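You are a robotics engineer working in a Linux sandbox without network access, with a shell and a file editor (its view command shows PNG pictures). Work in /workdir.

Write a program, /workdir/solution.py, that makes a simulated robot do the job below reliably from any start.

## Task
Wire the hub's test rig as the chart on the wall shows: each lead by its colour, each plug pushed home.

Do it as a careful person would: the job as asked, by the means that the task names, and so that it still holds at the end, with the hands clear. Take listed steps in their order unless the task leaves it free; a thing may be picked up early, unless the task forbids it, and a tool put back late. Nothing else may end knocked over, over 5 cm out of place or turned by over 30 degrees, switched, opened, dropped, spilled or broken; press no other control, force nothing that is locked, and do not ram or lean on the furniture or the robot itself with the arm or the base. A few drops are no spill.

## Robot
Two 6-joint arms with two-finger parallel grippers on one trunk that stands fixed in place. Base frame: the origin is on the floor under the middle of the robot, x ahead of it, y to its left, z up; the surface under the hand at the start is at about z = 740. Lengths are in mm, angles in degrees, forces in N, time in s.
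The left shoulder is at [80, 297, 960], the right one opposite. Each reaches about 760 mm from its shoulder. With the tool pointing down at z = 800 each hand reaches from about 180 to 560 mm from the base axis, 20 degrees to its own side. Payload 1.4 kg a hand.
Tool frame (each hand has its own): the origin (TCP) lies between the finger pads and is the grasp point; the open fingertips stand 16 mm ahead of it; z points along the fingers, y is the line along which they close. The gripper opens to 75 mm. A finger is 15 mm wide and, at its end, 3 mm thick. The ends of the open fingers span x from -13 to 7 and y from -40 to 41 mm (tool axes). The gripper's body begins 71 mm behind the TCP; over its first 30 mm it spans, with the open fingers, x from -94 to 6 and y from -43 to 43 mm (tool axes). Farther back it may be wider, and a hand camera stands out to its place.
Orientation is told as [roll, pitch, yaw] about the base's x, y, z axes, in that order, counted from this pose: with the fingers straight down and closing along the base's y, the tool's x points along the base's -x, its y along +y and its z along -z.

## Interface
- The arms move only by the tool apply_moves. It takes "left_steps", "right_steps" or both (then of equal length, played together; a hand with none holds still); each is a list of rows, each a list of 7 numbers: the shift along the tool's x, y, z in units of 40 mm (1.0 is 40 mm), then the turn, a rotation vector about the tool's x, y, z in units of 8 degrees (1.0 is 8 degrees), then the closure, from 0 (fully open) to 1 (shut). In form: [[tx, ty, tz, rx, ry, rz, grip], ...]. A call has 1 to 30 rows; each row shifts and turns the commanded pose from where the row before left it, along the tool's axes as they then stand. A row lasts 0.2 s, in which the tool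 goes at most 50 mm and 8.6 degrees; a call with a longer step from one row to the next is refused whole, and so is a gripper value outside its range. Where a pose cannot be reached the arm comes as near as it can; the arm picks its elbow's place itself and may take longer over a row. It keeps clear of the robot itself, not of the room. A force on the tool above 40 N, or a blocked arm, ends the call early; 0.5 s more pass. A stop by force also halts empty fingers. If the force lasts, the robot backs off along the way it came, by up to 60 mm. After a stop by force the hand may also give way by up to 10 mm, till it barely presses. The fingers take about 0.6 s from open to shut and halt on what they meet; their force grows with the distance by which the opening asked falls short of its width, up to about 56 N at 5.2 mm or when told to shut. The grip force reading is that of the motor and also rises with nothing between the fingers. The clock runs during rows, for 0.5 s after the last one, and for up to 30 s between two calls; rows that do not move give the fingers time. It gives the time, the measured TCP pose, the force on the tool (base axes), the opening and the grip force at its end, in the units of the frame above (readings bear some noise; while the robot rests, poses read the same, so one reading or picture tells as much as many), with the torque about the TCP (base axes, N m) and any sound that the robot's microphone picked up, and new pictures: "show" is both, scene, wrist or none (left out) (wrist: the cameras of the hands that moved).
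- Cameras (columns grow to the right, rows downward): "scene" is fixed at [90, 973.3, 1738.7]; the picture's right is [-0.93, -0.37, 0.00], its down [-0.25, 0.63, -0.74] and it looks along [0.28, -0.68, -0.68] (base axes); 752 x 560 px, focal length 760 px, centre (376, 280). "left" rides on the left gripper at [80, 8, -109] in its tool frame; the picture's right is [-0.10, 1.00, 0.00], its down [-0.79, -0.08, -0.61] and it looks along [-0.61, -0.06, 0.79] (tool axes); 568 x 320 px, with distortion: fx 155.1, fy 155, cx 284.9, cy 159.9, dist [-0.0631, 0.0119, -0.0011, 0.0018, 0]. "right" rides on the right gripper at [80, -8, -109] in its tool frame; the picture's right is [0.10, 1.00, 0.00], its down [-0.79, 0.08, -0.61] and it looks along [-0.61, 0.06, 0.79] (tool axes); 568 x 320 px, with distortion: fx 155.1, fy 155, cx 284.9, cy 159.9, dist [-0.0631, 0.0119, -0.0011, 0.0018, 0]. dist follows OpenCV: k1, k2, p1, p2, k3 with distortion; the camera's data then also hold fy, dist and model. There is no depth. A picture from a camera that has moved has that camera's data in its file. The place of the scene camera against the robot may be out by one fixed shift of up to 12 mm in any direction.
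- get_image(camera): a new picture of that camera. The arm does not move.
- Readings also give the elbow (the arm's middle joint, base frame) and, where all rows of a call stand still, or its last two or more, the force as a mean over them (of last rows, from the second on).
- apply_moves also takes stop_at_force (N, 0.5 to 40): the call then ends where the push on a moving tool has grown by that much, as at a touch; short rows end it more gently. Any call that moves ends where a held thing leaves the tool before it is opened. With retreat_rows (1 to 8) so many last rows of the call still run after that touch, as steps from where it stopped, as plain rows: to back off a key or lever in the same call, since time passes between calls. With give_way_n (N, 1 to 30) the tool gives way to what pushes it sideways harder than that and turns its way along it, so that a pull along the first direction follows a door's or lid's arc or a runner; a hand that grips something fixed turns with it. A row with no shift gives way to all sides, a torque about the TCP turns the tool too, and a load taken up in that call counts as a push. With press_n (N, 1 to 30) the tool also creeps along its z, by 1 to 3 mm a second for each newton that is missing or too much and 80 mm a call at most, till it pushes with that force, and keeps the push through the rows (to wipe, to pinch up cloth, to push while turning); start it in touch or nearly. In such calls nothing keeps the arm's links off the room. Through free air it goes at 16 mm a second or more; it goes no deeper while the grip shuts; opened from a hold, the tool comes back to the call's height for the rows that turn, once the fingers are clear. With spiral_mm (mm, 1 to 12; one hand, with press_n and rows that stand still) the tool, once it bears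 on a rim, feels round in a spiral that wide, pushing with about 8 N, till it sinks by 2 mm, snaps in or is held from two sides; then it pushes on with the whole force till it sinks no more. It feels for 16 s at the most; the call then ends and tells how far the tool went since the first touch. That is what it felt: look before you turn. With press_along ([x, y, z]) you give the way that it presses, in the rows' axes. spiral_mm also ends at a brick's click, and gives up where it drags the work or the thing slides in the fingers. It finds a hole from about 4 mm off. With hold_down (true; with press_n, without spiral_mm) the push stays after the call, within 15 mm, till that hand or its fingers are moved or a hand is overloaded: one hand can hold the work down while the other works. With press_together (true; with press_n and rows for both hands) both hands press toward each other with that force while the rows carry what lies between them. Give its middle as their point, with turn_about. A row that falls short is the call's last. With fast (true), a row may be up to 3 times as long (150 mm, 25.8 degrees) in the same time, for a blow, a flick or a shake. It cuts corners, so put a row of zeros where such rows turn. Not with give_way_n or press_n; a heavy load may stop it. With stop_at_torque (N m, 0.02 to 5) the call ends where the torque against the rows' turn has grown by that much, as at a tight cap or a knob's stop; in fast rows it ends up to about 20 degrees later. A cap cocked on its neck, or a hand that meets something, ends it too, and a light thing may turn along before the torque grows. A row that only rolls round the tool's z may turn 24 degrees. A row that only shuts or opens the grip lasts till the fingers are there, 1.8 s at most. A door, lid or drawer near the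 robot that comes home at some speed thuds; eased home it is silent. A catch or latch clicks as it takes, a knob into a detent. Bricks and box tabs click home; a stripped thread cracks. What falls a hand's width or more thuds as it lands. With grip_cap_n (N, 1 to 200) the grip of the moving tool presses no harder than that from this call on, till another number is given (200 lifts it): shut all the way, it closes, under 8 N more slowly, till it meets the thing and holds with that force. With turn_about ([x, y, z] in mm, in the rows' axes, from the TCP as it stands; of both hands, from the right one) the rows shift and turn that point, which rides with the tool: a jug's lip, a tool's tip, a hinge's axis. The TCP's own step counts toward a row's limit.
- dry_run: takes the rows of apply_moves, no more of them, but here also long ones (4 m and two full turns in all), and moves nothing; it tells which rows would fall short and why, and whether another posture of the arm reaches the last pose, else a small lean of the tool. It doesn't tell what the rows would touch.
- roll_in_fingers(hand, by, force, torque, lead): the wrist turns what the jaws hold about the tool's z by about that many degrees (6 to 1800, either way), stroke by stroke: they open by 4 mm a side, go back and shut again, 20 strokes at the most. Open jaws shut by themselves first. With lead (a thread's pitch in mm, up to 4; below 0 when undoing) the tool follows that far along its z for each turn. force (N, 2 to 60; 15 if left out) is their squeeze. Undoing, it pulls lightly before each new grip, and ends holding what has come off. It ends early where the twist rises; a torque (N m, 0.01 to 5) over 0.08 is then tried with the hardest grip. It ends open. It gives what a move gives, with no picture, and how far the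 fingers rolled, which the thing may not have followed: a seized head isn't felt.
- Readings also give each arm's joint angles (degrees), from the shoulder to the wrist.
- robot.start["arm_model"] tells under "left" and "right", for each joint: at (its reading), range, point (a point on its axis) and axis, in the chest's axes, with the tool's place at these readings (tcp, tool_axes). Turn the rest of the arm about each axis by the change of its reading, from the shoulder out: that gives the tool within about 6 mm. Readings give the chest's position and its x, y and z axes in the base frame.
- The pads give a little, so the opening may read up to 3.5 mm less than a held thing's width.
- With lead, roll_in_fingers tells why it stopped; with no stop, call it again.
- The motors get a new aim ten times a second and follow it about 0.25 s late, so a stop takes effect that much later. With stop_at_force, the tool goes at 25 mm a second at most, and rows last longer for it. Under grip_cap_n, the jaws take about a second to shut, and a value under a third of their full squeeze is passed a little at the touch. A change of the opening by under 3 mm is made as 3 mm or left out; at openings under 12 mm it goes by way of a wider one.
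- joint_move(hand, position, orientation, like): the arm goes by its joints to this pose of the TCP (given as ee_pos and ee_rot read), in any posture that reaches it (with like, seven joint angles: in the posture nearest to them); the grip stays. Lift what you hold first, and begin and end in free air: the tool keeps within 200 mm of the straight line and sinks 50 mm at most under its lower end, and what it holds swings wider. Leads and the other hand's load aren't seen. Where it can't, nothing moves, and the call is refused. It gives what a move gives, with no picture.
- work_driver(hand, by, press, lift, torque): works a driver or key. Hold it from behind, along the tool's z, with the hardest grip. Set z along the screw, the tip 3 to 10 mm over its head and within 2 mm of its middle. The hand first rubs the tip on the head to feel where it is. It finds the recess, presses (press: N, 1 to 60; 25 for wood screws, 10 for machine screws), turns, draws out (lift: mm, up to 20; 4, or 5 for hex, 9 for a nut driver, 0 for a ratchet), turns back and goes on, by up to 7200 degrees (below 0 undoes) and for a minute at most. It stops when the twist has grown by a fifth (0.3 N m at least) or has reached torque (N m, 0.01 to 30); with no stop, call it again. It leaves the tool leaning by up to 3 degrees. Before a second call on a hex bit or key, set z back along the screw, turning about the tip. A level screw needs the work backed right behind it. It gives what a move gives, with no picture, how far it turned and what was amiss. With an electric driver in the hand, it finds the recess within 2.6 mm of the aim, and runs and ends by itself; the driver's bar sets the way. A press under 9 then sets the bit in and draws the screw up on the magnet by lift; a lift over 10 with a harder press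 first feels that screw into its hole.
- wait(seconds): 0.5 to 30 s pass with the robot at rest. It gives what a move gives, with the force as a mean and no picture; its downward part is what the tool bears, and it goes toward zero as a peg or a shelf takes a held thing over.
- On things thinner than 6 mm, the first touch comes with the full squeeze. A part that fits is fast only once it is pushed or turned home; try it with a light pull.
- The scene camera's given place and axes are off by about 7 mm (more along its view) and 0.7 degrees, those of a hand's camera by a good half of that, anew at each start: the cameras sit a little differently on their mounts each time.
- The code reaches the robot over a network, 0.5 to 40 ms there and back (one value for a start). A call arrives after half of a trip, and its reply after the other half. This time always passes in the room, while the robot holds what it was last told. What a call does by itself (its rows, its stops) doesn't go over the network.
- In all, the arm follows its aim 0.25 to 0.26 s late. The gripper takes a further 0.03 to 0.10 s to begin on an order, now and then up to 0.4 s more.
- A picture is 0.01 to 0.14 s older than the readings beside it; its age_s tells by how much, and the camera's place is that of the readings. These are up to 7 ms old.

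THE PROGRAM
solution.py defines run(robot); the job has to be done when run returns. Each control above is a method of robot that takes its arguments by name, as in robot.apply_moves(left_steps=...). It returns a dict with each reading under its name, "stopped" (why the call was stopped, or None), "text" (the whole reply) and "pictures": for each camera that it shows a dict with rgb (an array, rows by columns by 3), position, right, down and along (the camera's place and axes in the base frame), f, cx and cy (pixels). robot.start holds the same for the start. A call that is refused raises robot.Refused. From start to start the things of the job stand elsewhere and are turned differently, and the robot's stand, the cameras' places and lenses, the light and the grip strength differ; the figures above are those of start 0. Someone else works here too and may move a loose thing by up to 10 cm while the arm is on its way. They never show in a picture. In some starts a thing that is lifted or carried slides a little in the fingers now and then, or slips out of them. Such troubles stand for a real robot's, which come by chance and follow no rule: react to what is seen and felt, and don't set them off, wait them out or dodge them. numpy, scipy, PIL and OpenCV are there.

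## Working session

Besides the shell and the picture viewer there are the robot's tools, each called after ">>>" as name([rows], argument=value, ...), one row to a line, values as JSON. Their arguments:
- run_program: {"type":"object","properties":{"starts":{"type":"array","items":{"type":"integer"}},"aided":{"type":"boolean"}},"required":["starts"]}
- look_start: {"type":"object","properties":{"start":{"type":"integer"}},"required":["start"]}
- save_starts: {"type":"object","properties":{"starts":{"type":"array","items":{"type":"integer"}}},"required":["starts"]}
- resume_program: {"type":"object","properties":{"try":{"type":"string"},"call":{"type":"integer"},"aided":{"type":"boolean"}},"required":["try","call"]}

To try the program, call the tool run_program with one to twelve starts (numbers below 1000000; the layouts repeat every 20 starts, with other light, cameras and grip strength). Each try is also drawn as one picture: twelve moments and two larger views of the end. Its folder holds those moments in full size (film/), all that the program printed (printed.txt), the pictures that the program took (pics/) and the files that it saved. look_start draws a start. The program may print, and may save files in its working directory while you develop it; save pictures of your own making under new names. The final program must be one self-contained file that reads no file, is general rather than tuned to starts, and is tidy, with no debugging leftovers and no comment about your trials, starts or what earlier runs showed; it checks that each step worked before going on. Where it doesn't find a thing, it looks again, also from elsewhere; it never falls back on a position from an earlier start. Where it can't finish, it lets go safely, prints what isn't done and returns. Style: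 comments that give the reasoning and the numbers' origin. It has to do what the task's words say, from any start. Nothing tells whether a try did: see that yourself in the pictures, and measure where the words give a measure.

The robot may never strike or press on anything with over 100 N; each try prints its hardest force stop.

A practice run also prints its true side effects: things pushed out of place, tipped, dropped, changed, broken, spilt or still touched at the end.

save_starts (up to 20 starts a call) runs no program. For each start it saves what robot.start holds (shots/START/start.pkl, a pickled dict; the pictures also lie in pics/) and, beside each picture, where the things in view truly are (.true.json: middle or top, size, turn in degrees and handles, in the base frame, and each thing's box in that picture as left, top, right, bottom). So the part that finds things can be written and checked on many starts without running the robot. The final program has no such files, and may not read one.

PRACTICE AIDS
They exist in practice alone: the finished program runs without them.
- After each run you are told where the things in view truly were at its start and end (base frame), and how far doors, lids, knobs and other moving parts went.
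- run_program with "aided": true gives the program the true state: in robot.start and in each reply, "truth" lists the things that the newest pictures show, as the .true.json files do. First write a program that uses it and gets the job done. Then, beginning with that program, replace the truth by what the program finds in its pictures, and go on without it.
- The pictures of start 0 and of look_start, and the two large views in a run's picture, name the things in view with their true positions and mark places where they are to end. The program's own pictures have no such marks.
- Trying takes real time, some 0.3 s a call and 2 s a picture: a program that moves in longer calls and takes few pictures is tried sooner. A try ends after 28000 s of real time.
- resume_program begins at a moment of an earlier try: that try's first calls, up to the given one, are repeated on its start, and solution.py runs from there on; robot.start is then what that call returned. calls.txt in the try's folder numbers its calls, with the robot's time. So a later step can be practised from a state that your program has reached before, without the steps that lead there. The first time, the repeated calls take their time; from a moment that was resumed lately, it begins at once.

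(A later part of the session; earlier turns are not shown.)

```bash
cd /workdir && cat src/30_arm.py
```

```text
# ------------------------------------------------------------------ the arms

JOINTS = [0, 1, 3, 4, 5, 6]   # of the seven angles that are told, the third is a dummy

# A finger's cross sections in the tool frame, measured from its outline in the
# hand cameras: z, x of its far edge, x of its near edge, thickness at each.
FINGER = [(16, -7.2, 6.2, 2.5, 3.1), (-13, -27.3, 7.6, 4.0, 7.4), (-35, -40.1, 7.6, 8.0, 16.5),
          (-71, -94.0, 7.6, 10.0, 30.0)]


def finger_pieces(gap, sections=3):
    """Both fingers as convex pieces of eight corners each."""
    pieces = []
    for side in (1, -1):
        rings = [[(far, side * (gap / 2 + 0.7), z), (near, side * (gap / 2 + 0.7), z),
                  (near, side * (gap / 2 + thick), z), (far, side * (gap / 2 + thin), z)]
                 for z, far, near, thin, thick in FINGER[:sections]]
        pieces += [np.array(a + b) for a, b in zip(rings, rings[1:])]
    return pieces


def finger_outline(view, gap, mount):
    """Points on the fingers' outline (tool frame) and its outward direction in the picture."""
    points, outward = [], []
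    for piece in finger_pieces(gap):
        pixels = view.project(piece, mount)
        hull = cv2.convexHull(pixels.astype(np.float32), returnPoints=False)[:, 0]
        for a, b in zip(hull, np.roll(hull, -1)):
            if piece[a, 2] != piece[b, 2] or piece[a, 2] == FINGER[0][0]:   # no cut between two pieces
                along = pixels[b] - pixels[a]
                count = max(1, int(np.linalg.norm(along) / 3))
                points += [piece[a] + (piece[b] - piece[a]) * (k + 0.5) / count for k in range(count)]
                outward += [np.array([along[1], -along[0]]) / np.linalg.norm(along)] * count
    return np.array(points), np.array(outward)


class Chain:
    """An arm's kinematics as the motors see it, in the base frame."""

    def __init__(self, start, side):
        model = start["arm_model"][side]
        chest = pose(np.array(start["chest axes"], float).T, start["chest position"])
        self.zero = np.array(model["at"])[JOINTS]
        self.limits = np.array(model["range"])[JOINTS]
        self.points = carry(chest, np.array(model["point"])[JOINTS])
        axes = np.array(model["axis"])[JOINTS] @ chest[:3, :3].T
        self.axes = axes / np.linalg.norm(axes, axis=1, keepdims=True)
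        self.tool = chest @ pose(Rotation.from_matrix(np.array(model["tool_axes"]).T).as_matrix(), model["tcp"])

    def forward(self, q):
        """The tool's pose, and its Jacobian in mm and degrees for each degree."""
        T, axes, points = np.eye(4), [], []
        for axis, point, angle in zip(self.axes, self.points, q - self.zero):
            axes.append(T[:3, :3] @ axis)
            points.append(carry(T, point))
            R = turn(axis * angle)
            T = T @ pose(R, point - R @ point)
        T = T @ self.tool
        return T, np.vstack([np.radians(np.cross(axes, T[:3, 3] - np.array(points))).T, np.transpose(axes)])

    def solve(self, goal, q):
        """Joint angles near q that put the tool at goal, or None."""
        q = np.array(q, float)
        for _ in range(40):
            T, J = self.forward(q)
            error = np.r_[goal[:3, 3] - T[:3, 3], turn_of(goal[:3, :3] @ T[:3, :3].T)]
            if np.abs(error).max() < 0.01:
                return q
            step = np.linalg.lstsq(J, error, rcond=None)[0]
            q += step / max(1, np.abs(step).max() / 15)
        return None


class Arm:
    """One arm with its hand camera. Poses going in and out are true poses in the rig frame.

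    The motors' readings are off by some degrees, so a Kalman filter keeps
    estimating 18 numbers from each picture of the rig: the joints' offsets,
    the camera's seat on the hand and the rig's place before the robot.
    """

    # How far a joint's command must lead it before it moves (measured on slow sweeps).
    LAG = np.array([0.3, 0.85, 0.45, 0.7, 0.4, 0.4])
    # The joints are springs: 80 and, in the wrist, 10 N m to the radian (from force readings against their lag).
    STIFFNESS = np.array([80e3, 80e3, 80e3, 10e3, 10e3, 10e3])
    WRIST_PITCH = np.eye(6)[3]

    def __init__(self, robot, side, finder, rig):
        self.robot, self.side, self.finder = robot, side, finder
        self.chain = Chain(robot.start, side)
        self.reading = robot.start
        self.command = self.told()
        self.opening = 75.0
        self.heard = ""
        self.rows = []
        self.bound_for = self.angles()
        self.seat = inverse(self.told()) @ View(robot.start["pictures"][side]).told
        self.rig = rig
        self.state = np.zeros(18)
        self.doubt = np.diag(np.r_[1, 1, 1, 3, 1, 4, 4, 4, 4, 0.4, 0.4, 0.4, 15, 15, 8, 0.3, 0.3, 1] ** 2)
        self.last_look = self.angles()

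    # --- where the hand is

    def told(self):
        return pose(euler(*self.reading[self.side + "_ee_rot"]) @ FINGERS_DOWN, self.reading[self.side + "_ee_pos"])

    def angles(self):
        """The motors' angles; the pose is told more finely than they are."""
        coarse = np.array(self.reading[self.side + "_joint angles"])[JOINTS]
        fine = self.chain.solve(self.told(), coarse)
        return coarse if fine is None else fine

    def tool(self, q=None, state=None):
        q = self.angles() if q is None else q
        state = self.state if state is None else state
        return inverse(self.rig @ nudge(state[12:])) @ self.chain.forward(q + state[:6])[0]

    def mount(self, state=None):
        return self.seat @ nudge((self.state if state is None else state)[6:12])

    def rig_pose(self):
        return self.rig @ nudge(self.state[12:])

    def angles_for(self, goal, near=None):
        near = self.chain.zero * [0, 1, 1, 1, 1, 0] if near is None else near
        q = self.chain.solve(self.rig_pose() @ goal, near + self.state[:6])
        return None if q is None else q - self.state[:6]

    def reaches(self, *goals):
        """Whether the arm takes all these poses with room to spare, in its joints and from the robot's stand."""
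        for goal in goals:
            # Dry runs show the stand to bar the camera within 190 and the fingers within 230 mm.
            places = carry(self.rig_pose() @ goal, [self.seat[:3, 3], (0, 0, 0)])
            if np.any((places[:, 0] < (197, 237)) & (places[:, 2] < 880)):
                return False
            q = self.angles_for(goal)
            if q is None or np.any(q < self.chain.limits[:, 0] + [5, 5, 30, 5, 5, 5]):   # nor with a straight elbow
                return False
            if np.any(q > self.chain.limits[:, 1] - 5):
                return False
        return True

    def rates(self, q, point):
        """How a point of the tool moves with each joint, in mm to the degree."""
        here = carry(self.tool(q), point)
        return np.transpose([(carry(self.tool(q + 0.01 * e), point) - here) / 0.01 for e in np.eye(6)])

    def lead(self, q, point, force):
        """How far each joint's command must lead it to press with this force at a point of the tool."""
        return np.degrees(np.degrees(self.rates(q, point).T @ np.array(force, float)) / self.STIFFNESS)

    def gap(self):
        return self.reading[self.side + "_opening"]

    def force(self):
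        return np.array(self.reading.get(self.side + "_mean force", self.reading[self.side + "_wrist_force"]))

    def look(self, tag=''):
        """End the moves, take a picture and learn from it. Its `fixed` tells whether the rig was seen."""
        self.go()
        view = View(self.robot.get_image(camera=self.side)["pictures"][self.side])
        q = self.angles()
        # Play and sag in the joints change with every move, the more the longer it is.
        wander = 0.1 + 0.008 * np.minimum(np.abs(q - self.last_look), 30)
        self.doubt[:6, :6] += np.diag(wander ** 2)
        self.last_look = q
        for _ in range(2):
            guess = self.tool(q) @ self.mount()
            H = np.transpose([nudge_of(inverse(guess) @ self.tool(q, x) @ self.mount(x)) / 0.01
                              for x in self.state + 0.01 * np.eye(18)])
            expected = H @ self.doubt @ H.T
            view.T = guess
            information = self.finder.locate(view, expected)
            view.fixed = information is not None
            if not view.fixed:
                break
            correction = nudge_of(inverse(guess) @ view.T)
            linear = np.abs(correction[3:]).max() < 1   # a longer step has to be taken again from where it ends
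            self.learn(H, correction, information if linear else np.zeros((6, 6)))
            if linear:
                break
        view.tool = view.T @ inverse(self.mount())
        view.gap = self.gap()
        note(self, view, tag)   #DBG
        return view

    def learn(self, H, correction, information):
        """Kalman update: a fit with this information has moved H @ state by `correction`."""
        expected = H @ self.doubt @ H.T
        gain = self.doubt @ H.T @ np.linalg.inv(expected)
        self.state = self.state + gain @ correction
        doubt = self.doubt - gain @ (expected - np.linalg.inv(np.linalg.inv(expected) + information)) @ gain.T
        self.doubt = (doubt + doubt.T) / 2

    def find_fingers(self, groups):
        """Learn the camera's seat from the fingers' outline. Each group holds views with one opening.

        The fingers are darker than nearly all that passes behind them, so the
        brightest value of each pixel leaves them alone on a light ground.
        """
        view = groups[0][0]
        images = [blur(np.max([v.grey for v in group], 0), 0.7) for group in groups]
        gaps = [group[0].gap for group in groups]
        H = np.eye(18)[6:12]
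        whiten = np.linalg.inv(np.linalg.cholesky(H @ self.doubt @ H.T))
        start = self.mount()

        def contrast(offset):
            total = 0.0
            for image, (points, outward) in zip(images, outlines):
                pixels = view.project(points, start @ nudge(offset))[None]
                total += (view.sample(image, pixels + 1.5 * outward) - view.sample(image, pixels - 1.5 * outward)).sum()
            return total

        outlines = [finger_outline(view, gap, start) for gap in gaps]
        grid = np.arange(-12.0, 12.1, 1.5)
        x = max((np.array([a, b, c, 0, 0, 0]) for a in grid for b in grid for c in (-7, 0, 7)), key=contrast)
        for reach in (4, 3, 2, 2):
            steps = np.arange(-reach, reach + 0.01, 0.25)
            edges = []
            for image, gap in zip(images, gaps):
                points, outward = finger_outline(view, gap, start @ nudge(x))
                pixels = view.project(points, start @ nudge(x))
                profile = view.sample(image, pixels[:, None] + outward[:, None] * steps[:, None])
                rise = np.gradient(cv2.GaussianBlur(profile, (9, 1), 2), axis=1)
                edges.append((points, outward, pixels + outward * steps[rise.argmax(1), None]))
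            points, outward, pixels = (np.concatenate(part) for part in zip(*edges))

            def misfit(x):
                return np.r_[((view.project(points, start @ nudge(x)) - pixels) * outward).sum(1) / 0.5, whiten @ x]

            fit = least_squares(misfit, x, loss="soft_l1")
            x = fit.x
        if np.median(np.abs(fit.fun[:-6])) > 1:
            return False
        self.learn(H, x, fit.jac[:-6].T @ fit.jac[:-6])
        return True

    # --- moving: rows are gathered, and played by go() or look()

    def send(self, posture, step=45.0):
        """Add rows, of at most `step` mm and 8 degrees, that take the motors' command to this posture."""
        goal = self.chain.forward(posture)[0]
        way, spin = goal[:3, 3] - self.command[:3, 3], turn_of(inverse(self.command) @ goal)
        count = int(max(1, np.ceil(np.linalg.norm(way) / step), np.ceil(np.linalg.norm(spin) / 8)))
        for k in range(count):
            axes = self.command[:3, :3] @ turn(spin * k / count)
            self.rows.append([*(axes.T @ way / count / 40), *(spin / count / 8), 1 - self.opening / 75])
        self.command = goal

    def pause(self, rows=1):
        self.rows += [[0.0] * 6 + [1 - self.opening / 75]] * rows

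    def grip(self, opening):
        self.opening = opening
        self.pause(2)

    def move(self, *goals, step=45.0):
        """Go through these poses, leading each joint by its lag."""
        for goal in goals:
            q, aim = self.bound_for, self.angles_for(goal)
            if aim is None:
                continue
            aim = np.clip(aim, *(self.chain.limits + [4, -4]).T)
            if abs(aim[5] - q[5]) > 90:   # the shorter way round might run into the wrist's stop
                halfway = pose(self.tool((q + aim) / 2)[:3, :3], (self.tool(q)[:3, 3] + goal[:3, 3]) / 2)
                between = self.angles_for(halfway, (q + aim) / 2)
                self.send((q + aim) / 2 if between is None else between, step)
            self.send(aim + self.LAG * np.clip((aim - q) / 0.3, -1, 1), step)
            self.bound_for = aim

    def travel(self, goal, height=32.0, step=45.0):
        """Go to a pose by way of a height that clears the plugs and their cords."""
        ends = (self.tool(self.bound_for), goal)
        self.move(*[shift(z=height - T[2, 3]) @ T for T in ends if T[2, 3] < height - 8], goal, step=step)

    def go(self, **options):
        """Play the rows. Returns whether all of them ran."""
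        rows, self.rows = np.array(self.rows).tolist(), []
        whole = True
        while rows and whole:
            self.reading = self.robot.apply_moves(**{self.side + "_steps": rows[:30]}, **options)
            self.heard += self.reading.get("heard", "")
            rows = rows[30:]
            whole = not self.reading["stopped"] and "out of reach" not in self.reading["text"]
        if not whole:
            log("halt", self.side, odd(self.reading))   #DBG
            self.regain()
        self.bound_for = self.angles()
        return whole

    def regain(self):
        """After a halt the commanded pose is unknown; a joint move to where the tool stands sets it anew."""
        self.command = self.told()
        try:
            self.reading = self.robot.joint_move(hand=self.side, position=self.reading[self.side + "_ee_pos"],
                                                 orientation=self.reading[self.side + "_ee_rot"],
                                                 like=self.reading[self.side + "_joint angles"])
        except self.robot.Refused as refusal:
            print("The %s arm goes on from its measured pose: %s" % (self.side, refusal))

    def commanded(self):
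        q = self.chain.solve(self.command, self.angles())
        return self.angles() if q is None else q

    def held_back(self):
        """Whether something keeps the tool from its command; by itself it stays under 12 mm from it sideways."""
        return np.linalg.norm((self.command - self.told())[:2, 3]) > 22

    def strain(self):
        """How far the command leads the wrist's joints beyond their friction, as it must against a taut cord."""
        lead = self.commanded() - self.angles()
        return (lead - np.clip(lead, -self.LAG, self.LAG)) * [0, 0, 0, 1, 1, 1]
```

```bash
cd /workdir && cat src/40_plugs.py src/45_bench.py
```

```text
# ----------------------------------------------------------------- the plugs
# A plug's frame has its origin in the middle of the shoulder where the metal
# tip leaves the body, x towards the tip and z up as the plug lies.


class Plug:
    """One make of plug: body and tip as (length, width, height), and the cone that takes the cord."""

    def __init__(self, body, tip, cone, round_=False):
        self.body, self.tip, self.cone, self.round = body, tip, cone, round_
        length, wide, narrow = cone
        self.parts = [prism(0, tip[0], tip[1:], tip[1:], round_),
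                      prism(-body[0], 0, body[1:], body[1:], round_),
                      prism(-body[0] - length, -body[0], (narrow, narrow), (wide, wide), True)]


def prism(back, front, back_size, front_size, round_):
    """The faces of a box or cone along x, as quadrilaterals with their outward normals."""
    if round_:
        angles = np.arange(10) * np.pi / 5
        ring = 0.51 * np.c_[np.cos(angles), np.sin(angles)]
    else:
        ring = 0.5 * np.array([(1, 1), (-1, 1), (-1, -1), (1, -1)])
    n = len(ring)
    a, b = np.c_[np.full(n, back), ring * back_size], np.c_[np.full(n, front), ring * front_size]
    faces = [(a[k], a[(k + 1) % n], b[(k + 1) % n], b[k]) for k in range(n)]
    for k in range(n // 2 - 1):
        corners = [k, k + 1, n - 2 - k, n - 1 - k]
        faces += [b[corners], a[corners[::-1]]]
    faces = np.array(faces)
    normals = np.cross(faces[:, 2] - faces[:, 0], faces[:, 3] - faces[:, 1])
    return faces, normals / np.linalg.norm(normals, axis=1, keepdims=True)


PLUGS = {
    "wide": Plug((25.5, 15.6, 7.6), (7.7, 12, 4.5), (12, 7.5, 4.2)),
    "narrow": Plug((25.5, 12.2, 6.3), (4.8, 8.3, 2.6), (12, 6.3, 4.2)),
    "round": Plug((25.7, 9.6, 9.6), (8, 4.6, 4.6), (12, 7.5, 4.2), True),
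    "network": Plug((25.5, 13.7, 11.8), (10.4, 12.4, 7.2), (12, 7.5, 4.2)),
}
ON_SIDE = {kind: Plug(*[(length, height, width) for length, width, height in (plug.body, plug.tip)], plug.cone)
           for kind, plug in PLUGS.items() if not plug.round}


def edge_ramps(corners, pixels):
    """For polygons (..., corner, 2), clockwise on the screen: how much of each pixel lies within each edge."""
    along = np.roll(corners, -1, axis=-2) - corners
    inward = np.stack([along[..., 1], -along[..., 0]], -1) / (np.linalg.norm(along, axis=-1, keepdims=True) + 1e-9)
    depth = inward.astype(np.float32) @ pixels.T - (inward * corners).sum(-1, keepdims=True).astype(np.float32)
    return np.clip(depth + 0.5, 0, 1)


class Patch:
    """The part of a picture round a plug, and how well a pose of the plug explains it.

    The plug is drawn as layers whose colours are left free (so light and
    reflections need not be known); the best colours follow by least squares.
    """

    def __init__(self, view, plug, T, margin=6):
        self.view = view
        outline = view.project(carry(T, np.concatenate([faces.reshape(-1, 3) for faces, _ in plug.parts])))
        self.low = np.maximum(np.floor(outline.min(0)).astype(int) - margin, 0)
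        high = np.minimum(np.ceil(outline.max(0)).astype(int) + margin + 1, view.grey.shape[::-1])
        self.usable = bool(np.all(high - self.low > 2 * margin) and np.all(high - self.low < 200))
        if not self.usable:
            return
        self.shape = tuple((high - self.low)[::-1])
        self.pixels = np.stack(np.meshgrid(*map(np.arange, self.shape[::-1])), -1).reshape(-1, 2).astype(np.float32)
        self.image = blur(view.rgb[self.low[1]:high[1], self.low[0]:high[0]], 0.5).reshape(-1, 3)
        self.fingers = np.zeros(len(self.pixels), np.float32)
        for piece in finger_pieces(view.gap, 4):
            hull = cv2.convexHull(view.project(carry(view.tool, piece)).astype(np.float32), clockwise=True)[:, 0]
            self.fingers = np.maximum(self.fingers, edge_ramps(hull - self.low, self.pixels).min(0))
        cover = 1 - self.layers(plug, T)[:, :, -1]
        distance = cv2.distanceTransform((cover < 0.5).astype(np.uint8), cv2.DIST_L2, 3).ravel()
        hidden = cv2.dilate(self.fingers.reshape(self.shape), np.ones((3, 3))).ravel()
        self.used = np.flatnonzero((distance <= margin) & (hidden < 0.5))
        self.usable = len(self.used) > 100
        self.weight = np.ones(len(self.used), np.float32)
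        self.place = (self.pixels[self.used] - self.pixels[self.used].mean(0)) / 20 if self.usable else None

    def layers(self, plug, T):
        """Cover and shading of tip, body and cone, and what is left of the background."""
        eye = carry(inverse(T), self.view.T[:3, 3])
        free = np.ones(len(self.pixels), np.float32)
        drawn = np.zeros((3, 4, len(self.pixels)), np.float32)
        order = (0, 1, 2) if eye[0] > 0 else (2, 1, 0) if eye[0] < -plug.body[0] else (1, 0, 2)
        for k in order:
            faces, normals = plug.parts[k]
            facing = ((eye - faces[:, 0]) * normals).sum(1) > 0
            ramps = edge_ramps(self.view.project(carry(T, faces[facing])) - self.low, self.pixels)
            cover = np.maximum(ramps[:, 0] + ramps[:, 2] - 1, 0) * np.maximum(ramps[:, 1] + ramps[:, 3] - 1, 0)
            drawn[k] = np.c_[np.ones(facing.sum()), normals[facing]].T.astype(np.float32) @ cover * free
            free = np.maximum(free - drawn[k, 0], 0)
        stack = np.vstack([drawn[0, [0, 2]], drawn[1], drawn[2, [0, 2, 3]], free])
        return blur(np.ascontiguousarray(stack.T).reshape(*self.shape, -1), 0.85)

    def basis(self, plug, T):
        layers = self.layers(plug, T)
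        free = layers[:, :, -1]
        shade = [(free * blur(1 - free, sigma)).ravel()[self.used] for sigma in (2.0, 4.5)]   # its shadow
        layers = layers.reshape(len(self.pixels), -1)[self.used]
        return np.c_[layers, layers[:, -1:] * self.place, np.transpose(shade)]

    def explain(self, plug, T):
        """Fit the colours for this pose and weigh the pixels anew. Returns the weighted error."""
        basis, image = self.basis(plug, T), self.image[self.used]
        for _ in range(2):
            weighted = basis * self.weight[:, None]
            self.solver = np.linalg.inv(weighted.T @ weighted + 0.03 * np.eye(basis.shape[1])) @ weighted.T
            self.colours = self.solver @ (image * self.weight[:, None])
            error = image - basis @ self.colours
            # Hue is far steadier than brightness, so each mix of the colours counts by its own scatter.
            felt = error * self.weight[:, None]
            self.scatter = felt.T @ felt / (self.weight ** 2).sum() + np.eye(3)
            self.whiten = np.linalg.inv(np.linalg.cholesky(4 * self.scatter)).T.astype(np.float32)
            self.weight = 1 / np.sqrt(1 + ((error @ self.whiten) ** 2).sum(1) / 3)
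        self.weighted, self.model = weighted, basis @ self.colours
        return (error * self.weight[:, None] @ self.whiten).ravel()

    def change(self, plug, T):
        """How the drawing changes with another pose, beyond what other colours could do."""
        delta = (self.basis(plug, T) @ self.colours - self.model) * self.weight[:, None]
        return ((delta - self.weighted @ (self.solver @ delta)) @ self.whiten).ravel()


def fit_plug(views, plug, T, belief, rounds=8):
    """The pose near T that explains the views best, and its covariance; belief(T) adds whitened misfits."""
    steps = np.diag([0.2, 0.2, 0.2, 0.5, 0.5, 0.5])
    for k in range(rounds):
        if k % 3 == 0:
            patches = [p for p in (Patch(view, plug, T, 8 if k == 0 else 6) for view in views) if p.usable]
        misfit = np.concatenate([p.explain(plug, T) / 2 for p in patches] + [-belief(T)])
        J = np.transpose([np.concatenate([p.change(plug, T @ nudge(d)) / 2 for p in patches]
                                         + [belief(T @ nudge(d)) - belief(T)]) / d.sum() for d in steps])
        doubt = np.linalg.inv(J.T @ J)
        step = doubt @ J.T @ misfit
        T = T @ nudge(1.3 * step)
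        if np.abs(step / steps.diagonal()).max() < 0.1:
            break
    return T, doubt, patches


def near(guess, sigmas):
    return lambda T: nudge_of(inverse(guess) @ T) / np.array(sigmas, float)


def lying_at(plug, x, y, yaw):
    return pose(euler(yaw=yaw), (x, y, BENCH + plug.body[2] / 2))


def fit_lying(views, plug, place):
    """How much of the views a plug leaves unexplained that lies flat near this place, and its best place."""
    start = lying_at(plug, *place)
    T, _, patches = fit_plug(views, plug, start, near(start, (10, 10, 0.1, 0.3, 0.3, 10)), 12)
    return np.mean([np.linalg.slogdet(p.scatter)[1] for p in patches] or [99]), place_of(T)


def fit_free(views, plug, place):
    """A plug's pose when it need not lie flat: its place, how far its middle is raised, its roll and its pitch."""
    start = lying_at(plug, *place)
    T = fit_plug(views, plug, start, near(start, (10, 10, 8, 0.3 if plug.round else 25, 15, 10)), 12)[0]
    half = plug.body[0] / 2
    x, y, z = carry(T, [-half, 0, 0])
    return behind(np.array([x, y, heading(T)]), -half), z - start[2, 3], *turn_of(inverse(start) @ T)[:2]

# ------------------------------------------------- finding plugs on the bench

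MAP_X, MAP_Y = np.arange(-4.0, -300, -1), np.arange(50.0, -745, -1)   # the bench as a map, 1 mm to the pixel


def hand_mask(view):
    """Which pixels the hand hides: the fingers, and all beyond them up to the gripper's body."""
    mask = np.zeros(view.grey.shape, np.uint8)
    body = np.array([(x, y, z) for x in (-94, 8) for y in (-52, 52) for z in (-69, -90)], float)
    for piece in finger_pieces(view.gap, 4) + [body]:
        cv2.fillConvexPoly(mask, cv2.convexHull(view.project(carry(view.tool, piece)).astype(np.int32)), 1)
    return cv2.dilate(mask, np.ones((7, 7))).astype(np.float32)


def from_above(view):
    """A picture laid on the map, as the logarithm of each colour over the bench's own, and a weight for each pixel.

    Dividing by the bench takes out the light, the camera's colour cast and soft shadows.
    """
    X, Y = np.meshgrid(MAP_X, MAP_Y, indexing="ij")
    pixels = view.project(np.stack([X, Y, np.full_like(X, BENCH + 5)], -1))
    down, across = np.gradient(pixels, axis=0), np.gradient(pixels, axis=1)
    sharpness = np.abs(down[..., 0] * across[..., 1] - down[..., 1] * across[..., 0])
    seen = view.inside(pixels, 3) & (view.sample(hand_mask(view), pixels) < 0.1) & (sharpness > 0.05)
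    if seen.sum() < 2000:
        return np.zeros((*X.shape, 3), np.float32), np.zeros(X.shape, np.float32)
    image = np.log(view.sample(view.rgb, pixels) + 4)
    small, bench = image[::3, ::3], np.median(image[seen], 0)
    for shade, tint in ((0.5, 0.08), (0.2, 0.05), (0.1, 0.04)):
        off = small - bench
        plain = (seen[::3, ::3] & (np.abs(off.mean(2)) < shade) & (off.std(2) < tint)).astype(np.float32)[..., None]
        bench = (blur(small * plain, 5) + 0.01 * bench) / (blur(plain, 5)[..., None] + 0.01)
    edge = np.minimum(cv2.distanceTransform(seen.astype(np.uint8), cv2.DIST_L2, 3) / 15, 1)
    return image - cv2.resize(bench, X.shape[::-1]), (edge ** 2 * np.minimum(sharpness, 1.5) ** 3).astype(np.float32)


# The leads' colours as the map shows them (means over plug bodies).
COLOURS = {"orange": (0.21, -0.38, -1.27), "green": (-0.88, -0.08, -0.68), "red": (0.14, -1.0, -1.12),
           "purple": (-0.22, -0.70, 0.03), "blue": (-1.03, -0.44, 0.17)}


def ramp(value, none, full):
    return np.clip((value - none) / (full - none), 0, 1)


def colour_share(image, spread, colour):
    """For each pixel of a map, how much of it (0 to 1) a lead of this colour covers.

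    `spread` is how far the three colours lay apart in the pictures. A cord
    that only one of them shows there fades in the map, but stays clear in that.
    """
    image = blur(image, 0.8)
    light, blueness = image.mean(2), image[..., 2] - image[..., 0]
    if colour in COLOURS:
        tint, wanted = (np.exp(c) / np.exp(c).mean(-1, keepdims=True) - 1 for c in (image, np.array(COLOURS[colour])))
        along = tint @ wanted / np.linalg.norm(wanted)
        likeness = along / (np.linalg.norm(tint, axis=2) + 1e-6)
        return ramp(along / np.linalg.norm(wanted), 0.15, 0.75) * ramp(likeness, 0.94, 0.975)
    neutral = ramp(image.std(2), 0.13, 0.07)
    if colour == "black":
        return ramp(light, -0.45, -1.0) * neutral
    if colour == "white":   # brighter and a little warmer than the bench
        return ramp(light, -0.1, 0.15) * ramp(blueness, -0.01, -0.035) * neutral
    # Grey is as bright as the bench, and only 4 % bluer. So are the bench's edge and the rig's plate.
    neutral = cv2.erode(ramp(spread, 0.075, 0.05), np.ones((5, 5))) * (MAP_Y < 15) * (MAP_X[:, None] < -16)
    return ramp(blur(blueness, 1), 0.008, 0.032) * ramp(light, -0.9, -0.6) * neutral


# A "place" is how a thing lies on the bench: x, y and heading.

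def place_of(T):
    return np.array([T[0, 3], T[1, 3], heading(T)])


def behind(place, distance):
    angle = np.radians(place[2])
    return place - distance * np.array([np.cos(angle), np.sin(angle), 0])


def moved(place, before, after):
    """Where a place comes to if it is carried along with a thing that goes from `before` to each of `after`."""
    after = np.reshape(after, (-1, 3))
    spin = after[:, 2] - before[2]
    there = after[:, 0] + 1j * after[:, 1] + complex(*(place - before)[:2]) * np.exp(1j * np.radians(spin))
    return np.c_[there.real, there.imag, (place[2] + spin + 180) % 360 - 180]


def grid(*axes):
    return np.array(list(itertools.product(*axes)), float)


def on_map(places, points):
    """For each place, the map's pixels of these points (x, y) of the thing."""
    x, y, angle = np.reshape(places, (-1, 3)).T[..., None]
    sin, cos = np.sin(np.radians(angle)), np.cos(np.radians(angle))
    along, across = np.transpose(points)
    return np.stack([MAP_Y[0] - y - sin * along - cos * across, MAP_X[0] - x - cos * along + sin * across], -1)


def mean_at(image, places, points):
    return View.sample(image, on_map(places, points)).mean(1)


def outline_score(share, plug, places):
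    """How plug-like (1 at best) the map is at each place."""
    length, half = plug.body[0], plug.body[1] / 2
    front, rear = np.linspace(-2, -length / 2, 4), np.linspace(-length / 2, 2 - length, 4)
    across, cone = np.linspace(-1, 1, 5), -length - np.arange(2, 18, 3)
    groups = [(grid(front, across * (half - 1.5)), True, 1.5), (grid(rear, across * (half - 1.5)), True, 1.5),
              (grid(cone, [-1, 1]), True, 1.5), (grid([4, 7, 10, 13], across * half), False, 1.5)]   # the metal tip
    for side in (1, -1):
        groups += [(grid(np.r_[front, rear], side * (half + np.array([4, 6]))), False, 0.7),
                   (grid(cone[1:4] - 1, side * np.array([6.5, 8])), False, 0.5)]
    return 1 - sum(weight * np.abs(coloured - mean_at(share, places, points)) for points, coloured, weight in groups) / 3


def spot_plugs(share, kinds):
    """Plug-like places on a map of one colour, best first, as (score, place)."""
    thick = blur(share, 4) * (MAP_X[:, None] > MAP_X[-25])
    peaks = np.argwhere((thick > 0.5) & (thick == cv2.dilate(thick, np.ones((9, 9)))))
    coarse = grid(np.arange(-10, 11, 2.5), np.arange(-10, 11, 2.5), np.arange(-180, 180, 10))
    coarse[:, :2] += 12.5 * np.c_[np.cos(np.radians(coarse[:, 2])), np.sin(np.radians(coarse[:, 2]))]
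    fine = grid(*[np.linspace(-1, 1, 7)] * 3) * [2, 2, 7]
    spots = []
    for i, j in sorted(peaks, key=lambda p: -thick[p[0], p[1]])[:30]:
        for kind in kinds:
            best = np.array([MAP_X[i], MAP_Y[j], 0])
            for offsets in (coarse, fine, fine / 2):
                scores = outline_score(share, PLUGS[kind], best + offsets)
                best = best + offsets[scores.argmax()]
            if behind(best, 45)[0] < -12:   # or its cord would run into the rig
                spots.append((scores.max(), best))
    kept = []
    for score, place in sorted(spots, key=lambda spot: -spot[0]):
        if all(apart(behind(place, 12.5), behind(other, 12.5)) > 10 for _, other in kept):
            kept.append((score, place))
    return kept


def apart(a, b):
    return np.hypot(a[0] - b[0], a[1] - b[1])


def trace(share, place):
    """The places of a plug's cord at 38, 44, 50... mm behind its shoulder, as far as the map shows it."""
    cord, bends = [behind(place, 38)], grid([0], [0], np.arange(-24, 25, 3))
    for k in range(26):
        shown = mean_at(share, cord[-1] + bends, grid([-5, -9, -13, -17], [0]))
        if k > 3 and shown.max() < 0.2:
            break
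        cord.append(behind(cord[-1] + bends[np.argmax(shown - np.abs(bends[:, 2]) / 120)], 6))
    return cord


class Bench:
    """Pictures blended into one map, each counting most where it is sharpest."""

    def __init__(self):
        self.total = np.zeros((len(MAP_X), len(MAP_Y), 4), np.float32)
        self.weight = np.zeros(self.total.shape[:2], np.float32)
        self.shares = {}

    def add(self, views):
        for view in views:
            image, weight = from_above(view)
            self.total += np.dstack([image, blur(image, 0.8).var(2)]) * weight[..., None]
            self.weight += weight
        self.shares = {}
        return self

    def share(self, colour):
        if colour not in self.shares:
            mean = self.total / (self.weight[..., None] + 1e-9)
            self.shares[colour] = colour_share(mean[..., :3], np.sqrt(mean[..., 3]), colour).astype(np.float32)
        return self.shares[colour]

    def whole(self, colour):
        """The share of one colour, with the gaps closed where other cords cross it."""
        others = np.max([self.share(other) for other in CHART if other not in (colour, "grey")], 0)
        closed = cv2.morphologyEx(self.share(colour), cv2.MORPH_CLOSE, np.ones((13, 13)))
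        return np.maximum(self.share(colour), np.minimum(closed, 2 * cv2.dilate(others, np.ones((7, 7)))))

    def shows(self, places):
        return View.sample(self.weight, on_map(places, [(0, 0), (-40, 0)])).min() > 0.02

    def clutter(self, plugs):
        """How much of each pixel leads cover, but for these plugs and their cords; unseen ones count as a third."""
        others = {colour: self.share(colour).copy() for colour in CHART}
        for loose in plugs:
            for colour, share in others.items():
                half = 10 if colour == loose.colour else loose.plug.body[1] / 2 + 1
                body = on_map(loose.place, [(10, half), (10, -half), (-27, -half), (-40, -3), (-40, 3), (-27, half)])
                cv2.fillPoly(share, np.round(body).astype(np.int32), 0)
                cord = np.round(on_map(loose.cord, [(0, 0)])).astype(np.int32)
                cv2.polylines(share, [cord], False, 0, 11 if colour == loose.colour else 3)
        return np.where(self.weight < 1e-3, np.float32(0.3), np.max(list(others.values()), 0))


def cord_length(colour):
    """The length of a lead's cord between the plugs, as measured on the maps."""
    return 358 if SOCKETS[CHART[colour][0]][1] == "wide" else 314


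def bight(colour):
    """A map of how far (mm) each point lies within the bight that this lead makes once both its plugs are in.

    The cord starts 37 mm from the front and sinks 42 mm to the bench; the wider the span, the more pointed it lies.
    """
    left, right = (SOCKETS[name][0] for name in CHART[colour])
    half, cord = (right - left) / 2, cord_length(colour)
    across = (MAP_Y + left + half) / half
    across = np.abs(across) if left > 50 else np.maximum(-across, 0)   # the strip by the bench's end is of no use
    depth = 37 + 0.95 * np.sqrt((cord / 2) ** 2 - half ** 2 - 42 ** 2) * (1 - across ** np.clip(200 / half, 1.7, 4))
    inside = ((-MAP_X[:, None] < depth) & (across <= 1)).astype(np.uint8)
    return cv2.distanceTransform(inside, cv2.DIST_L2, 5) - cv2.distanceTransform(1 - inside, cv2.DIST_L2, 5)


def intrusion(bights, plug, places):
    """How far (mm) a plug at each place, or the fingers that take it, would reach into these bights."""
    beside = plug.body[1] / 2 + 12
    points = [(plug.tip[0], 0), (-13, beside), (-13, -beside), (-40, beside - 4), (-40, 4 - beside)]
    return View.sample(bights, on_map(places, points)).max(1)
```

```bash
cd /workdir && cat src/50_hand.py
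```

```text
# ------------------------------------------------------------ handling a plug

LEAN = 40.0     # leaning so far, the gripper's body clears the tall boxes and its camera the bench
BODY = -13.2    # where the fingertips' middle takes a plug: on its body, 7 mm clear of the box when it is home
FACE = -1.8     # where a tip that misses its socket comes to rest
CAPTURE = 1.2   # a socket's chamfer takes a tip that lands this far off
SQUASH = 0.9    # in a full grip the opening reads this much less than the width held
ALOFT = 70.0    # an empty hand travels so high, as a cord may stand up in a loop
DIP = 1.2       # a push lifts a plug's nose by about this angle, so it starts that much down
PUSHES = (22, 22, 22, 23, 24, 26)   # in newtons; a catch snaps at up to 20
ROCK = 6.5      # a plug jams that is pitched half as many degrees off its socket


def grasp_of(plug, lean=LEAN, station=BODY, reverse=False):
    """The tool's pose in the frame of a lying plug: fingertips on the bench, `station` mm along the plug."""
    sin, cos = np.sin(np.radians(lean)), np.cos(np.radians(lean))
    tool = leaning([-16 * sin, 0, 16 * cos + 6.2 * sin - plug.body[2] / 2], lean)
    return pose(euler(yaw=180 * reverse), (station, 0, 0)) @ tool


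def hand_points(gap):
    """Points all over the fingers, the gripper's body and its camera, in the tool frame."""
    pieces = finger_pieces(gap, 4) + finger_pieces(0, 3)
    pieces.append(np.array([(x, y, z) for z in (-71, -101) for x in (-94, 6) for y in (-43, 43)], float))
    pieces.append(np.array([(x, y, z) for z in (-100, -140) for x in (60, 105) for y in (-25, 25)], float))
    parts = np.linspace(0, 1, 7)[:, None, None, None]
    return np.concatenate([(parts * p + (1 - parts) * p[:, None]).reshape(-1, 3) for p in pieces])


def is_clear(tool, gap, seated):
    """Whether the hand can come straight down to this pose without meeting the boxes or the seated plugs."""
    x, y, z = carry(tool, hand_points(gap)).T
    for left, right, _, top, *_ in FRONTS:
        if np.any((x > -3.5) & (-y > left - 4) & (-y < right + 4) & (z < top + 5)):
            return False
    for s, kind in (SOCKETS[name] for name in seated):
        half = np.where(x > -29, PLUGS[kind].body[1] / 2 + 2, 4.5)
        if np.any((x > -42) & (np.abs(y + s) < half) & (z < 7)):
            return False
    return True


def held_at(view, T):
    """The pose in the tool frame of a plug that lay at T: the jaws have centred and squared it."""
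    seen = inverse(view.tool) @ T
    return pose(turn([0, np.degrees(np.arctan2(-seen[2, 0], seen[0, 0])), 0]), (seen[0, 3], 0.3, seen[2, 3]))


def from_hand(view):
    """The same picture with its camera's pose in the tool frame."""
    seen = copy.copy(view)
    seen.T, seen.tool = inverse(view.tool) @ view.T, np.eye(4)
    return seen


class Hole:
    """What is known of where a socket lies as seen from the held plug: a chance for each offset (y, z).

    `risen` is how far above its reckoned place a picture shows the tip. That
    is an illusion more often than not, but the plug may have slid in the fingers.
    """

    def __init__(self, risen):
        self.offsets = grid(np.arange(-3, 3.01, 0.25), np.arange(-5, 5.01, 0.25))
        self.untried = np.ones(len(self.offsets))
        self.risen = risen
        self.expect(FACE)

    def expect(self, face):
        """A tip that meets the face early is farther from the camera than was thought, and so lower."""
        self.face, self.chances = np.clip(face, -5, 0.5), 0
        early = max(0, FACE - 0.5 - self.face)
        for weight, height, spread in ((1, 0, 0.6), (0.3 * ramp(abs(self.risen), 1, 2), -self.risen, 0.9)):
            off = (self.offsets - (0, height + 0.5 * early)) / (0.5, spread + 0.3 * early)
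            self.chances = self.chances + weight * self.untried * (1 + (off ** 2).sum(1) / 4) ** -3

    def taken(self, landing):
        return 0.92 / (1 + np.exp((np.abs(self.offsets - landing).max(1) - CAPTURE) / 0.15))

    def chance(self, landing):
        return self.chances @ self.taken(landing) / self.chances.sum()

    def best(self):
        return max(self.offsets, key=self.chance)

    def missed(self, landing):
        self.untried *= 1 - self.taken(landing)


class Hand(Arm):
    """An arm that can take a plug, push it into a socket or lay it down."""

    overshoot = 0.0   # how far beyond its stance the tool has to be sent; learnt as it goes
    pull = np.zeros(6)   # the strain of the held plug's cord on the joints

    def take(self, goal, opening, height, leeway=2.2, askew=None):
        """Come down on a thing of this height and shut the fingers; they open only just above it, to part cords.

        Returns a picture, or None if they stay more than `leeway` too high.
        A plug that does not lie flat is met at the pose `askew`, held lightly
        and pressed flat; the picture's `dragged` tells how far that moved it.
        """
        stop = goal if askew is None else askew
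        self.opening, self.pull = 2, np.zeros(6)
        self.travel(shift(z=height + 14) @ stop, ALOFT)
        self.look('above')
        self.move(shift(z=height + 4) @ stop, step=12)
        self.grip(opening)
        for depth in (1.0, 3.5):
            self.move(shift(z=-depth) @ stop, step=3.5)
            met = self.look('down').tool
            log('down', nudge_of(inverse(stop) @ met)[3:], met[:3, 3] - stop[:3, 3], self.force())   #DBG
            if met[2, 3] - stop[2, 3] < 1.0:
                break
        if met[2, 3] - stop[2, 3] > leeway:
            return None
        self.grip(0)
        if askew is not None:
            self.pause(4)
            self.go(grip_cap_n=3)
            log('light', self.gap())   #DBG
            q = self.angles_for(goal)
            self.move(goal, step=4)
            self.send(q + self.lead(q, [0, 0, 16], (0, 0, -10)), 15)
            self.pause(2)
            self.send(q + self.lead(q, [0, 0, 16], (0, 0, -1)), 45)
            self.go()
            self.pause(2)
            self.go(grip_cap_n=200)
        view = self.look('shut')
        view.dragged = (carry(view.tool, [0, 0, 14]) - carry(met, [0, 0, 14])) * [1, 1, 0] * (askew is not None)
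        return view

    def holds(self, plug):
        return abs(self.gap() + SQUASH - plug.body[1]) < 0.9

    def let_go(self, width):
        """Open the fingers a little and draw them out upwards."""
        self.grip(width + 8)
        here = self.tool(self.bound_for)
        self.move(here @ shift(z=-12), step=12)
        self.move(shift(z=20) @ here @ shift(z=-25))

    def lay_down(self, goal, low=False):
        """Take what is held to this pose of the tool, or as near as the hand can come down."""
        width = self.gap()
        goal = shift(z=max(0.5, BENCH - 1 - carry(goal, hand_points(width + 12))[:, 2].min())) @ goal
        self.travel(shift(z=12) @ goal, goal[2, 3] + 14 if low else 32, step=20 if low else 30)
        self.look('lay')
        self.move(goal, step=5)
        self.go()
        self.let_go(width + 4)

    def aloft(self, tool, z):
        """This pose of the tool raised to height z, and tilted as far as the wrist needs that there; or None."""
        tilts = (pose(turn([0, -tilt, 0]) @ tool[:3, :3], (*tool[:2, 3], z)) for tilt in (0, 15, 30, 45, 60))
        return next(filter(self.reaches, tilts), None)

    def hoist(self, over, drop):
        """Lift the held lead, which will hang `drop` deep, clear of all, and let its end down under the pose `over`.

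        It leaves the bench slowly, so that it swings little. It comes down
        slowly, so that the bench stops the swing where that is lowest.
        """
        here, touch = self.tool(self.bound_for), BENCH + drop
        for tool, z, step in ((here, touch - 100, 25), (here, touch + 20, 10), (here, touch + 110, 20),
                              (over, touch + 110, 20), (over, touch + 30, 20), (over, touch - 25, 6)):
            goal = self.aloft(tool, z)
            if goal is not None:
                self.move(goal, step=step)
                self.go()

    def landing(self, q, tip, x):
        """The posture in which a swing of the wrist alone brings the tip to the plane x, and where it meets it."""
        for _ in range(3):
            q = q + self.WRIST_PITCH * (x - carry(self.tool(q), tip)[0]) / self.rates(q, tip)[0, 3]
        return q, carry(self.tool(q), tip)

    def stand_off(self, target, tip):
        """Come down to 6 mm before `target`, so that a swing of the wrist will land the tool there.

        The shoulder sticks and slips by millimetres, so it makes one steady
        move, repeated if it ends too far out. The rest is left to aim().
        """
        spot = carry(target, tip)
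        stance = self.tool(self.landing(self.angles_for(target), tip, spot[0] - 6)[0])
        for again in range(3):
            if again:
                self.move(stance @ shift(z=-14))
            self.move(stance @ shift(z=self.overshoot - 5), step=15)
            self.move(stance @ shift(z=self.overshoot), step=3)
            view = self.look('standoff')
            short = carry(inverse(view.tool), stance[:3, 3])[2]
            self.overshoot += 0.5 * np.clip(short, -2, 2)
            log('short', short, self.overshoot)   #DBG
            if abs(short) < 1.3:
                break
        return view

    def aim(self, spot, tip):
        """Step the elbow and the wrist's yaw until the swing lands on the spot. Returns the miss that is left."""
        for k in range(7):
            q = self.angles()
            touch, lands = self.landing(q, tip, spot[0])
            miss, rates = spot - lands, self.rates(touch, tip)
            log('miss', miss[1:])   #DBG
            if np.abs(miss).max() < 0.35 + 0.1 * k or k == 6:
                break
            step = np.r_[0, 0, np.linalg.solve(rates[:, 2:5], miss), 0]
            if abs(step[2]) > 3:   # more would tilt the plug by as many degrees
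                break
            if abs(step[2]) < 0.45:
                step = np.r_[0, 0, 0, 0, np.linalg.solve(rates[:2, 3:5], miss[:2])[1], 0]
            else:
                step[3] += (self.landing(touch, tip, spot[0] - 6)[0] - q)[3]
            command = self.commanded()
            moved = np.abs(step) > 0.08
            lead = np.sign(step) * np.maximum(0.8 * self.LAG, np.sign(step) * (command - q) + 0.06)   # it sticks under less
            if k == 0 or np.any(self.strain() * step < 0):
                lead = np.sign(step) * 0.8 * self.LAG + self.strain()
            command[moved] = (q + 0.85 * step + lead)[moved]
            self.send(command, 5)
            self.go()
        return miss

    def pressing(self, q, tip, force):
        """The command that, in posture q, pushes the tip ahead with this force, friction overcome."""
        ahead = self.angles_for(shift(1) @ self.tool(q), q) - q
        friction = self.LAG * np.clip(ahead / 0.03, -1, 1) * np.clip(force / 8, -1, 1)
        return q + self.lead(q, tip, (force, 0, -0.07 * force)) + friction + self.pull

    def feel(self, tip, mouth, tag):
        """End the moves and see where the held plug's tip has got to, counted from the socket's mouth."""
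        view = self.look(tag)
        log(tag, carry(inverse(mouth) @ view.tool, tip), 'rot', turn_of(view.tool @ inverse(leaning([0, 0, 0], LEAN))), 'F', self.force(), self.gap(), self.heard)   #DBG
        return carry(inverse(mouth) @ view.tool, tip)

    def bring(self, plug, held, mouth):
        """Carry the held plug before a socket. Returns whether it is still held, and no cord holds the hand back."""
        self.travel(shift(FACE - plug.tip[0] - 16, 0, 20) @ mouth @ inverse(held), step=35)
        self.look('far')
        return self.holds(plug) and not self.held_back()

    def plug_in(self, plug, held, mouth):
        """Find the socket with the held plug and push it home. `held` is the plug's pose in the tool frame."""
        def target(offset=(0, 0), x=FACE):
            return mouth @ nudge([x, *offset, 0, DIP, 0]) @ shift(-plug.tip[0]) @ inverse(held)

        self.heard = ""
        view = self.stand_off(target(), carry(held, [plug.tip[0], 0, 0]))
        seen = fit_plug([from_hand(view)], plug, held, near(held, [2, 0.5, 2.5, 0.5, 5, 1]))[0]
        slid = nudge_of(inverse(held) @ seen)
        log('slid', slid, carry(inverse(held) @ seen, [plug.tip[0], 0, 0])[2])   #DBG
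        if abs(slid[4]) > 14 or abs(slid[2]) > 4 or not self.holds(plug):
            return False
        held = held @ nudge(slid * [0, 0.6, 0.2, 0, 0.2, 0.5])   # the shares that agree with where sockets are then felt
        tip = carry(held, [plug.tip[0], 0, 0])
        hole = Hole(carry(inverse(held) @ seen, [plug.tip[0], 0, 0])[2])
        for attempt in range(7):
            offset, face = hole.best(), hole.face
            spot = carry(mouth, [face + 0.2, *offset])
            if np.abs(self.aim(spot, tip)).max() > 1.0:
                self.move(self.tool() @ shift(z=-14))
                self.stand_off(target(offset, face), tip)
                self.aim(spot, tip)
            # The touch: the wrist swings on until it would press with 2.5 N.
            start, command = self.angles(), self.commanded()
            touch = self.landing(start, tip, face)[0]
            self.pull = self.strain()
            command[3:] = (touch + self.pull)[3:]
            command[3] += self.lead(touch, tip, (2.5, 0, 0))[3] + self.LAG[3] * np.sign(touch[3] - start[3])
            log('pull', self.pull[3:])   #DBG
            self.send(command, 5)
            first = self.feel(tip, mouth, 'touch')
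            if not -6 < first[0] < 2.5:
                return False
            if hole.chance(first[1:]) > 0.35 * hole.chance(offset) or attempt and first[0] > face + 0.5:
                # A push of 12 N leaves a tip that the chamfer has taken about a millimetre deeper.
                self.send(self.pressing(self.angles(), tip, 12), 22)
                self.pause()
                self.send(command, 45)
                second = self.feel(tip, mouth, 'probe')
                if second[0] - first[0] > 0.55 or second[0] > 0.8:
                    return self.push_home(plug, held, mouth)
                hole.missed(second[1:])
                hole.expect(second[0])
            else:
                hole.expect(first[0] + 0.1)
            q = self.angles()
            back = self.landing(q, tip, first[0] - 6)[0]
            self.send(back + self.pull + self.LAG * np.sign(back - q), 6)
            self.look('back')
        return False

    def shove(self, tip, spot, orientations, force):
        """Push the tip towards a spot with this force, while the tool turns about it through these orientations.

        The command runs some 200 mm ahead of the soft arm for that. It comes
        back within the same call, or the arm would be taken to be blocked.
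        """
        postures = [self.angles_for(pose(axes, spot - axes @ tip), self.angles()) for axes in orientations]
        self.send(self.pressing(postures[0], tip, force), 25 if len(postures) == 1 else 45)
        if len(postures) == 1:
            self.pause(2)
        else:
            self.send(self.pressing(postures[1], tip, force), 7)
        self.send(self.pressing(postures[-1], tip, 1.5), 45)
        return self.go()

    def push_home(self, plug, held, mouth, pushes=PUSHES):
        """Push until the catch snaps. Returns whether it did.

        The plug's pitch in the fingers is not well known, so all pushes but the
        first rock it, farther and farther to the side that lets it in deeper.
        """
        tip, home = carry(held, [plug.tip[0], 0, 0]), mouth @ inverse(held)
        first = place = carry(inverse(mouth) @ self.tool(), tip)
        # A plug that enters with the hand too high hangs nose down in the fingers, by 2 degrees to the millimetre.
        droop = 2 * (first[2] - np.clip(first[2], -0.7, 0.7))
        side, rocked, sweep = 1 if droop < 0 else -1, Counter(), np.zeros(1)
        for count, force in enumerate(pushes):
            spot = carry(mouth, place + [0.6 * (plug.tip[0] - place[0]), 0, 0])
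            pitches = np.clip(DIP - droop + sweep, -20, 12)   # beyond these the hand meets the bench or the boxes
            steady = self.shove(tip, spot, [turn([0, pitch, 0]) @ home[:3, :3] for pitch in pitches], force)
            before, place = place, self.feel(tip, mouth, 'push')
            if "snap" in self.heard:
                if count or not steady:   # a plug that is not square snaps up to 3 mm short of home
                    self.shove(tip, carry(mouth, place + [2, 0, 0]), [self.tool()[:3, :3]], force)
                    log('last')   #DBG
                return True
            skidded = np.abs(place - first)[1:].max() > 3 or place[0] < first[0] - 1.5
            given_way = place[0] > plug.tip[0] + 3.5   # in the fingers, which would meet the box next
            if skidded or given_way or count > 1 and place[0] < first[0] + 0.5:
                break
            if count and place[0] < before[0] + 0.7:
                side = -side
            sweep = side * ROCK * (rocked[side] + np.arange(2))
            rocked[side] += 1
        return False

    def withdraw(self):
        """Draw the held plug out of its socket, pulling no harder than it takes. Returns whether it came."""
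        q, back = self.angles(), shift(-28) @ self.tool()
        for force in (6, 11, 16, 22):
            self.send(self.pressing(q, np.zeros(3), -force), 15)
            self.bound_for = q
            self.move(back, step=25)
            self.go()
            log('withdraw', force, self.tool()[:3, 3] - back[:3, 3], self.gap(), self.heard)   #DBG
            if self.tool()[0, 3] < back[0, 3] + 14:
                return True
        return False
```

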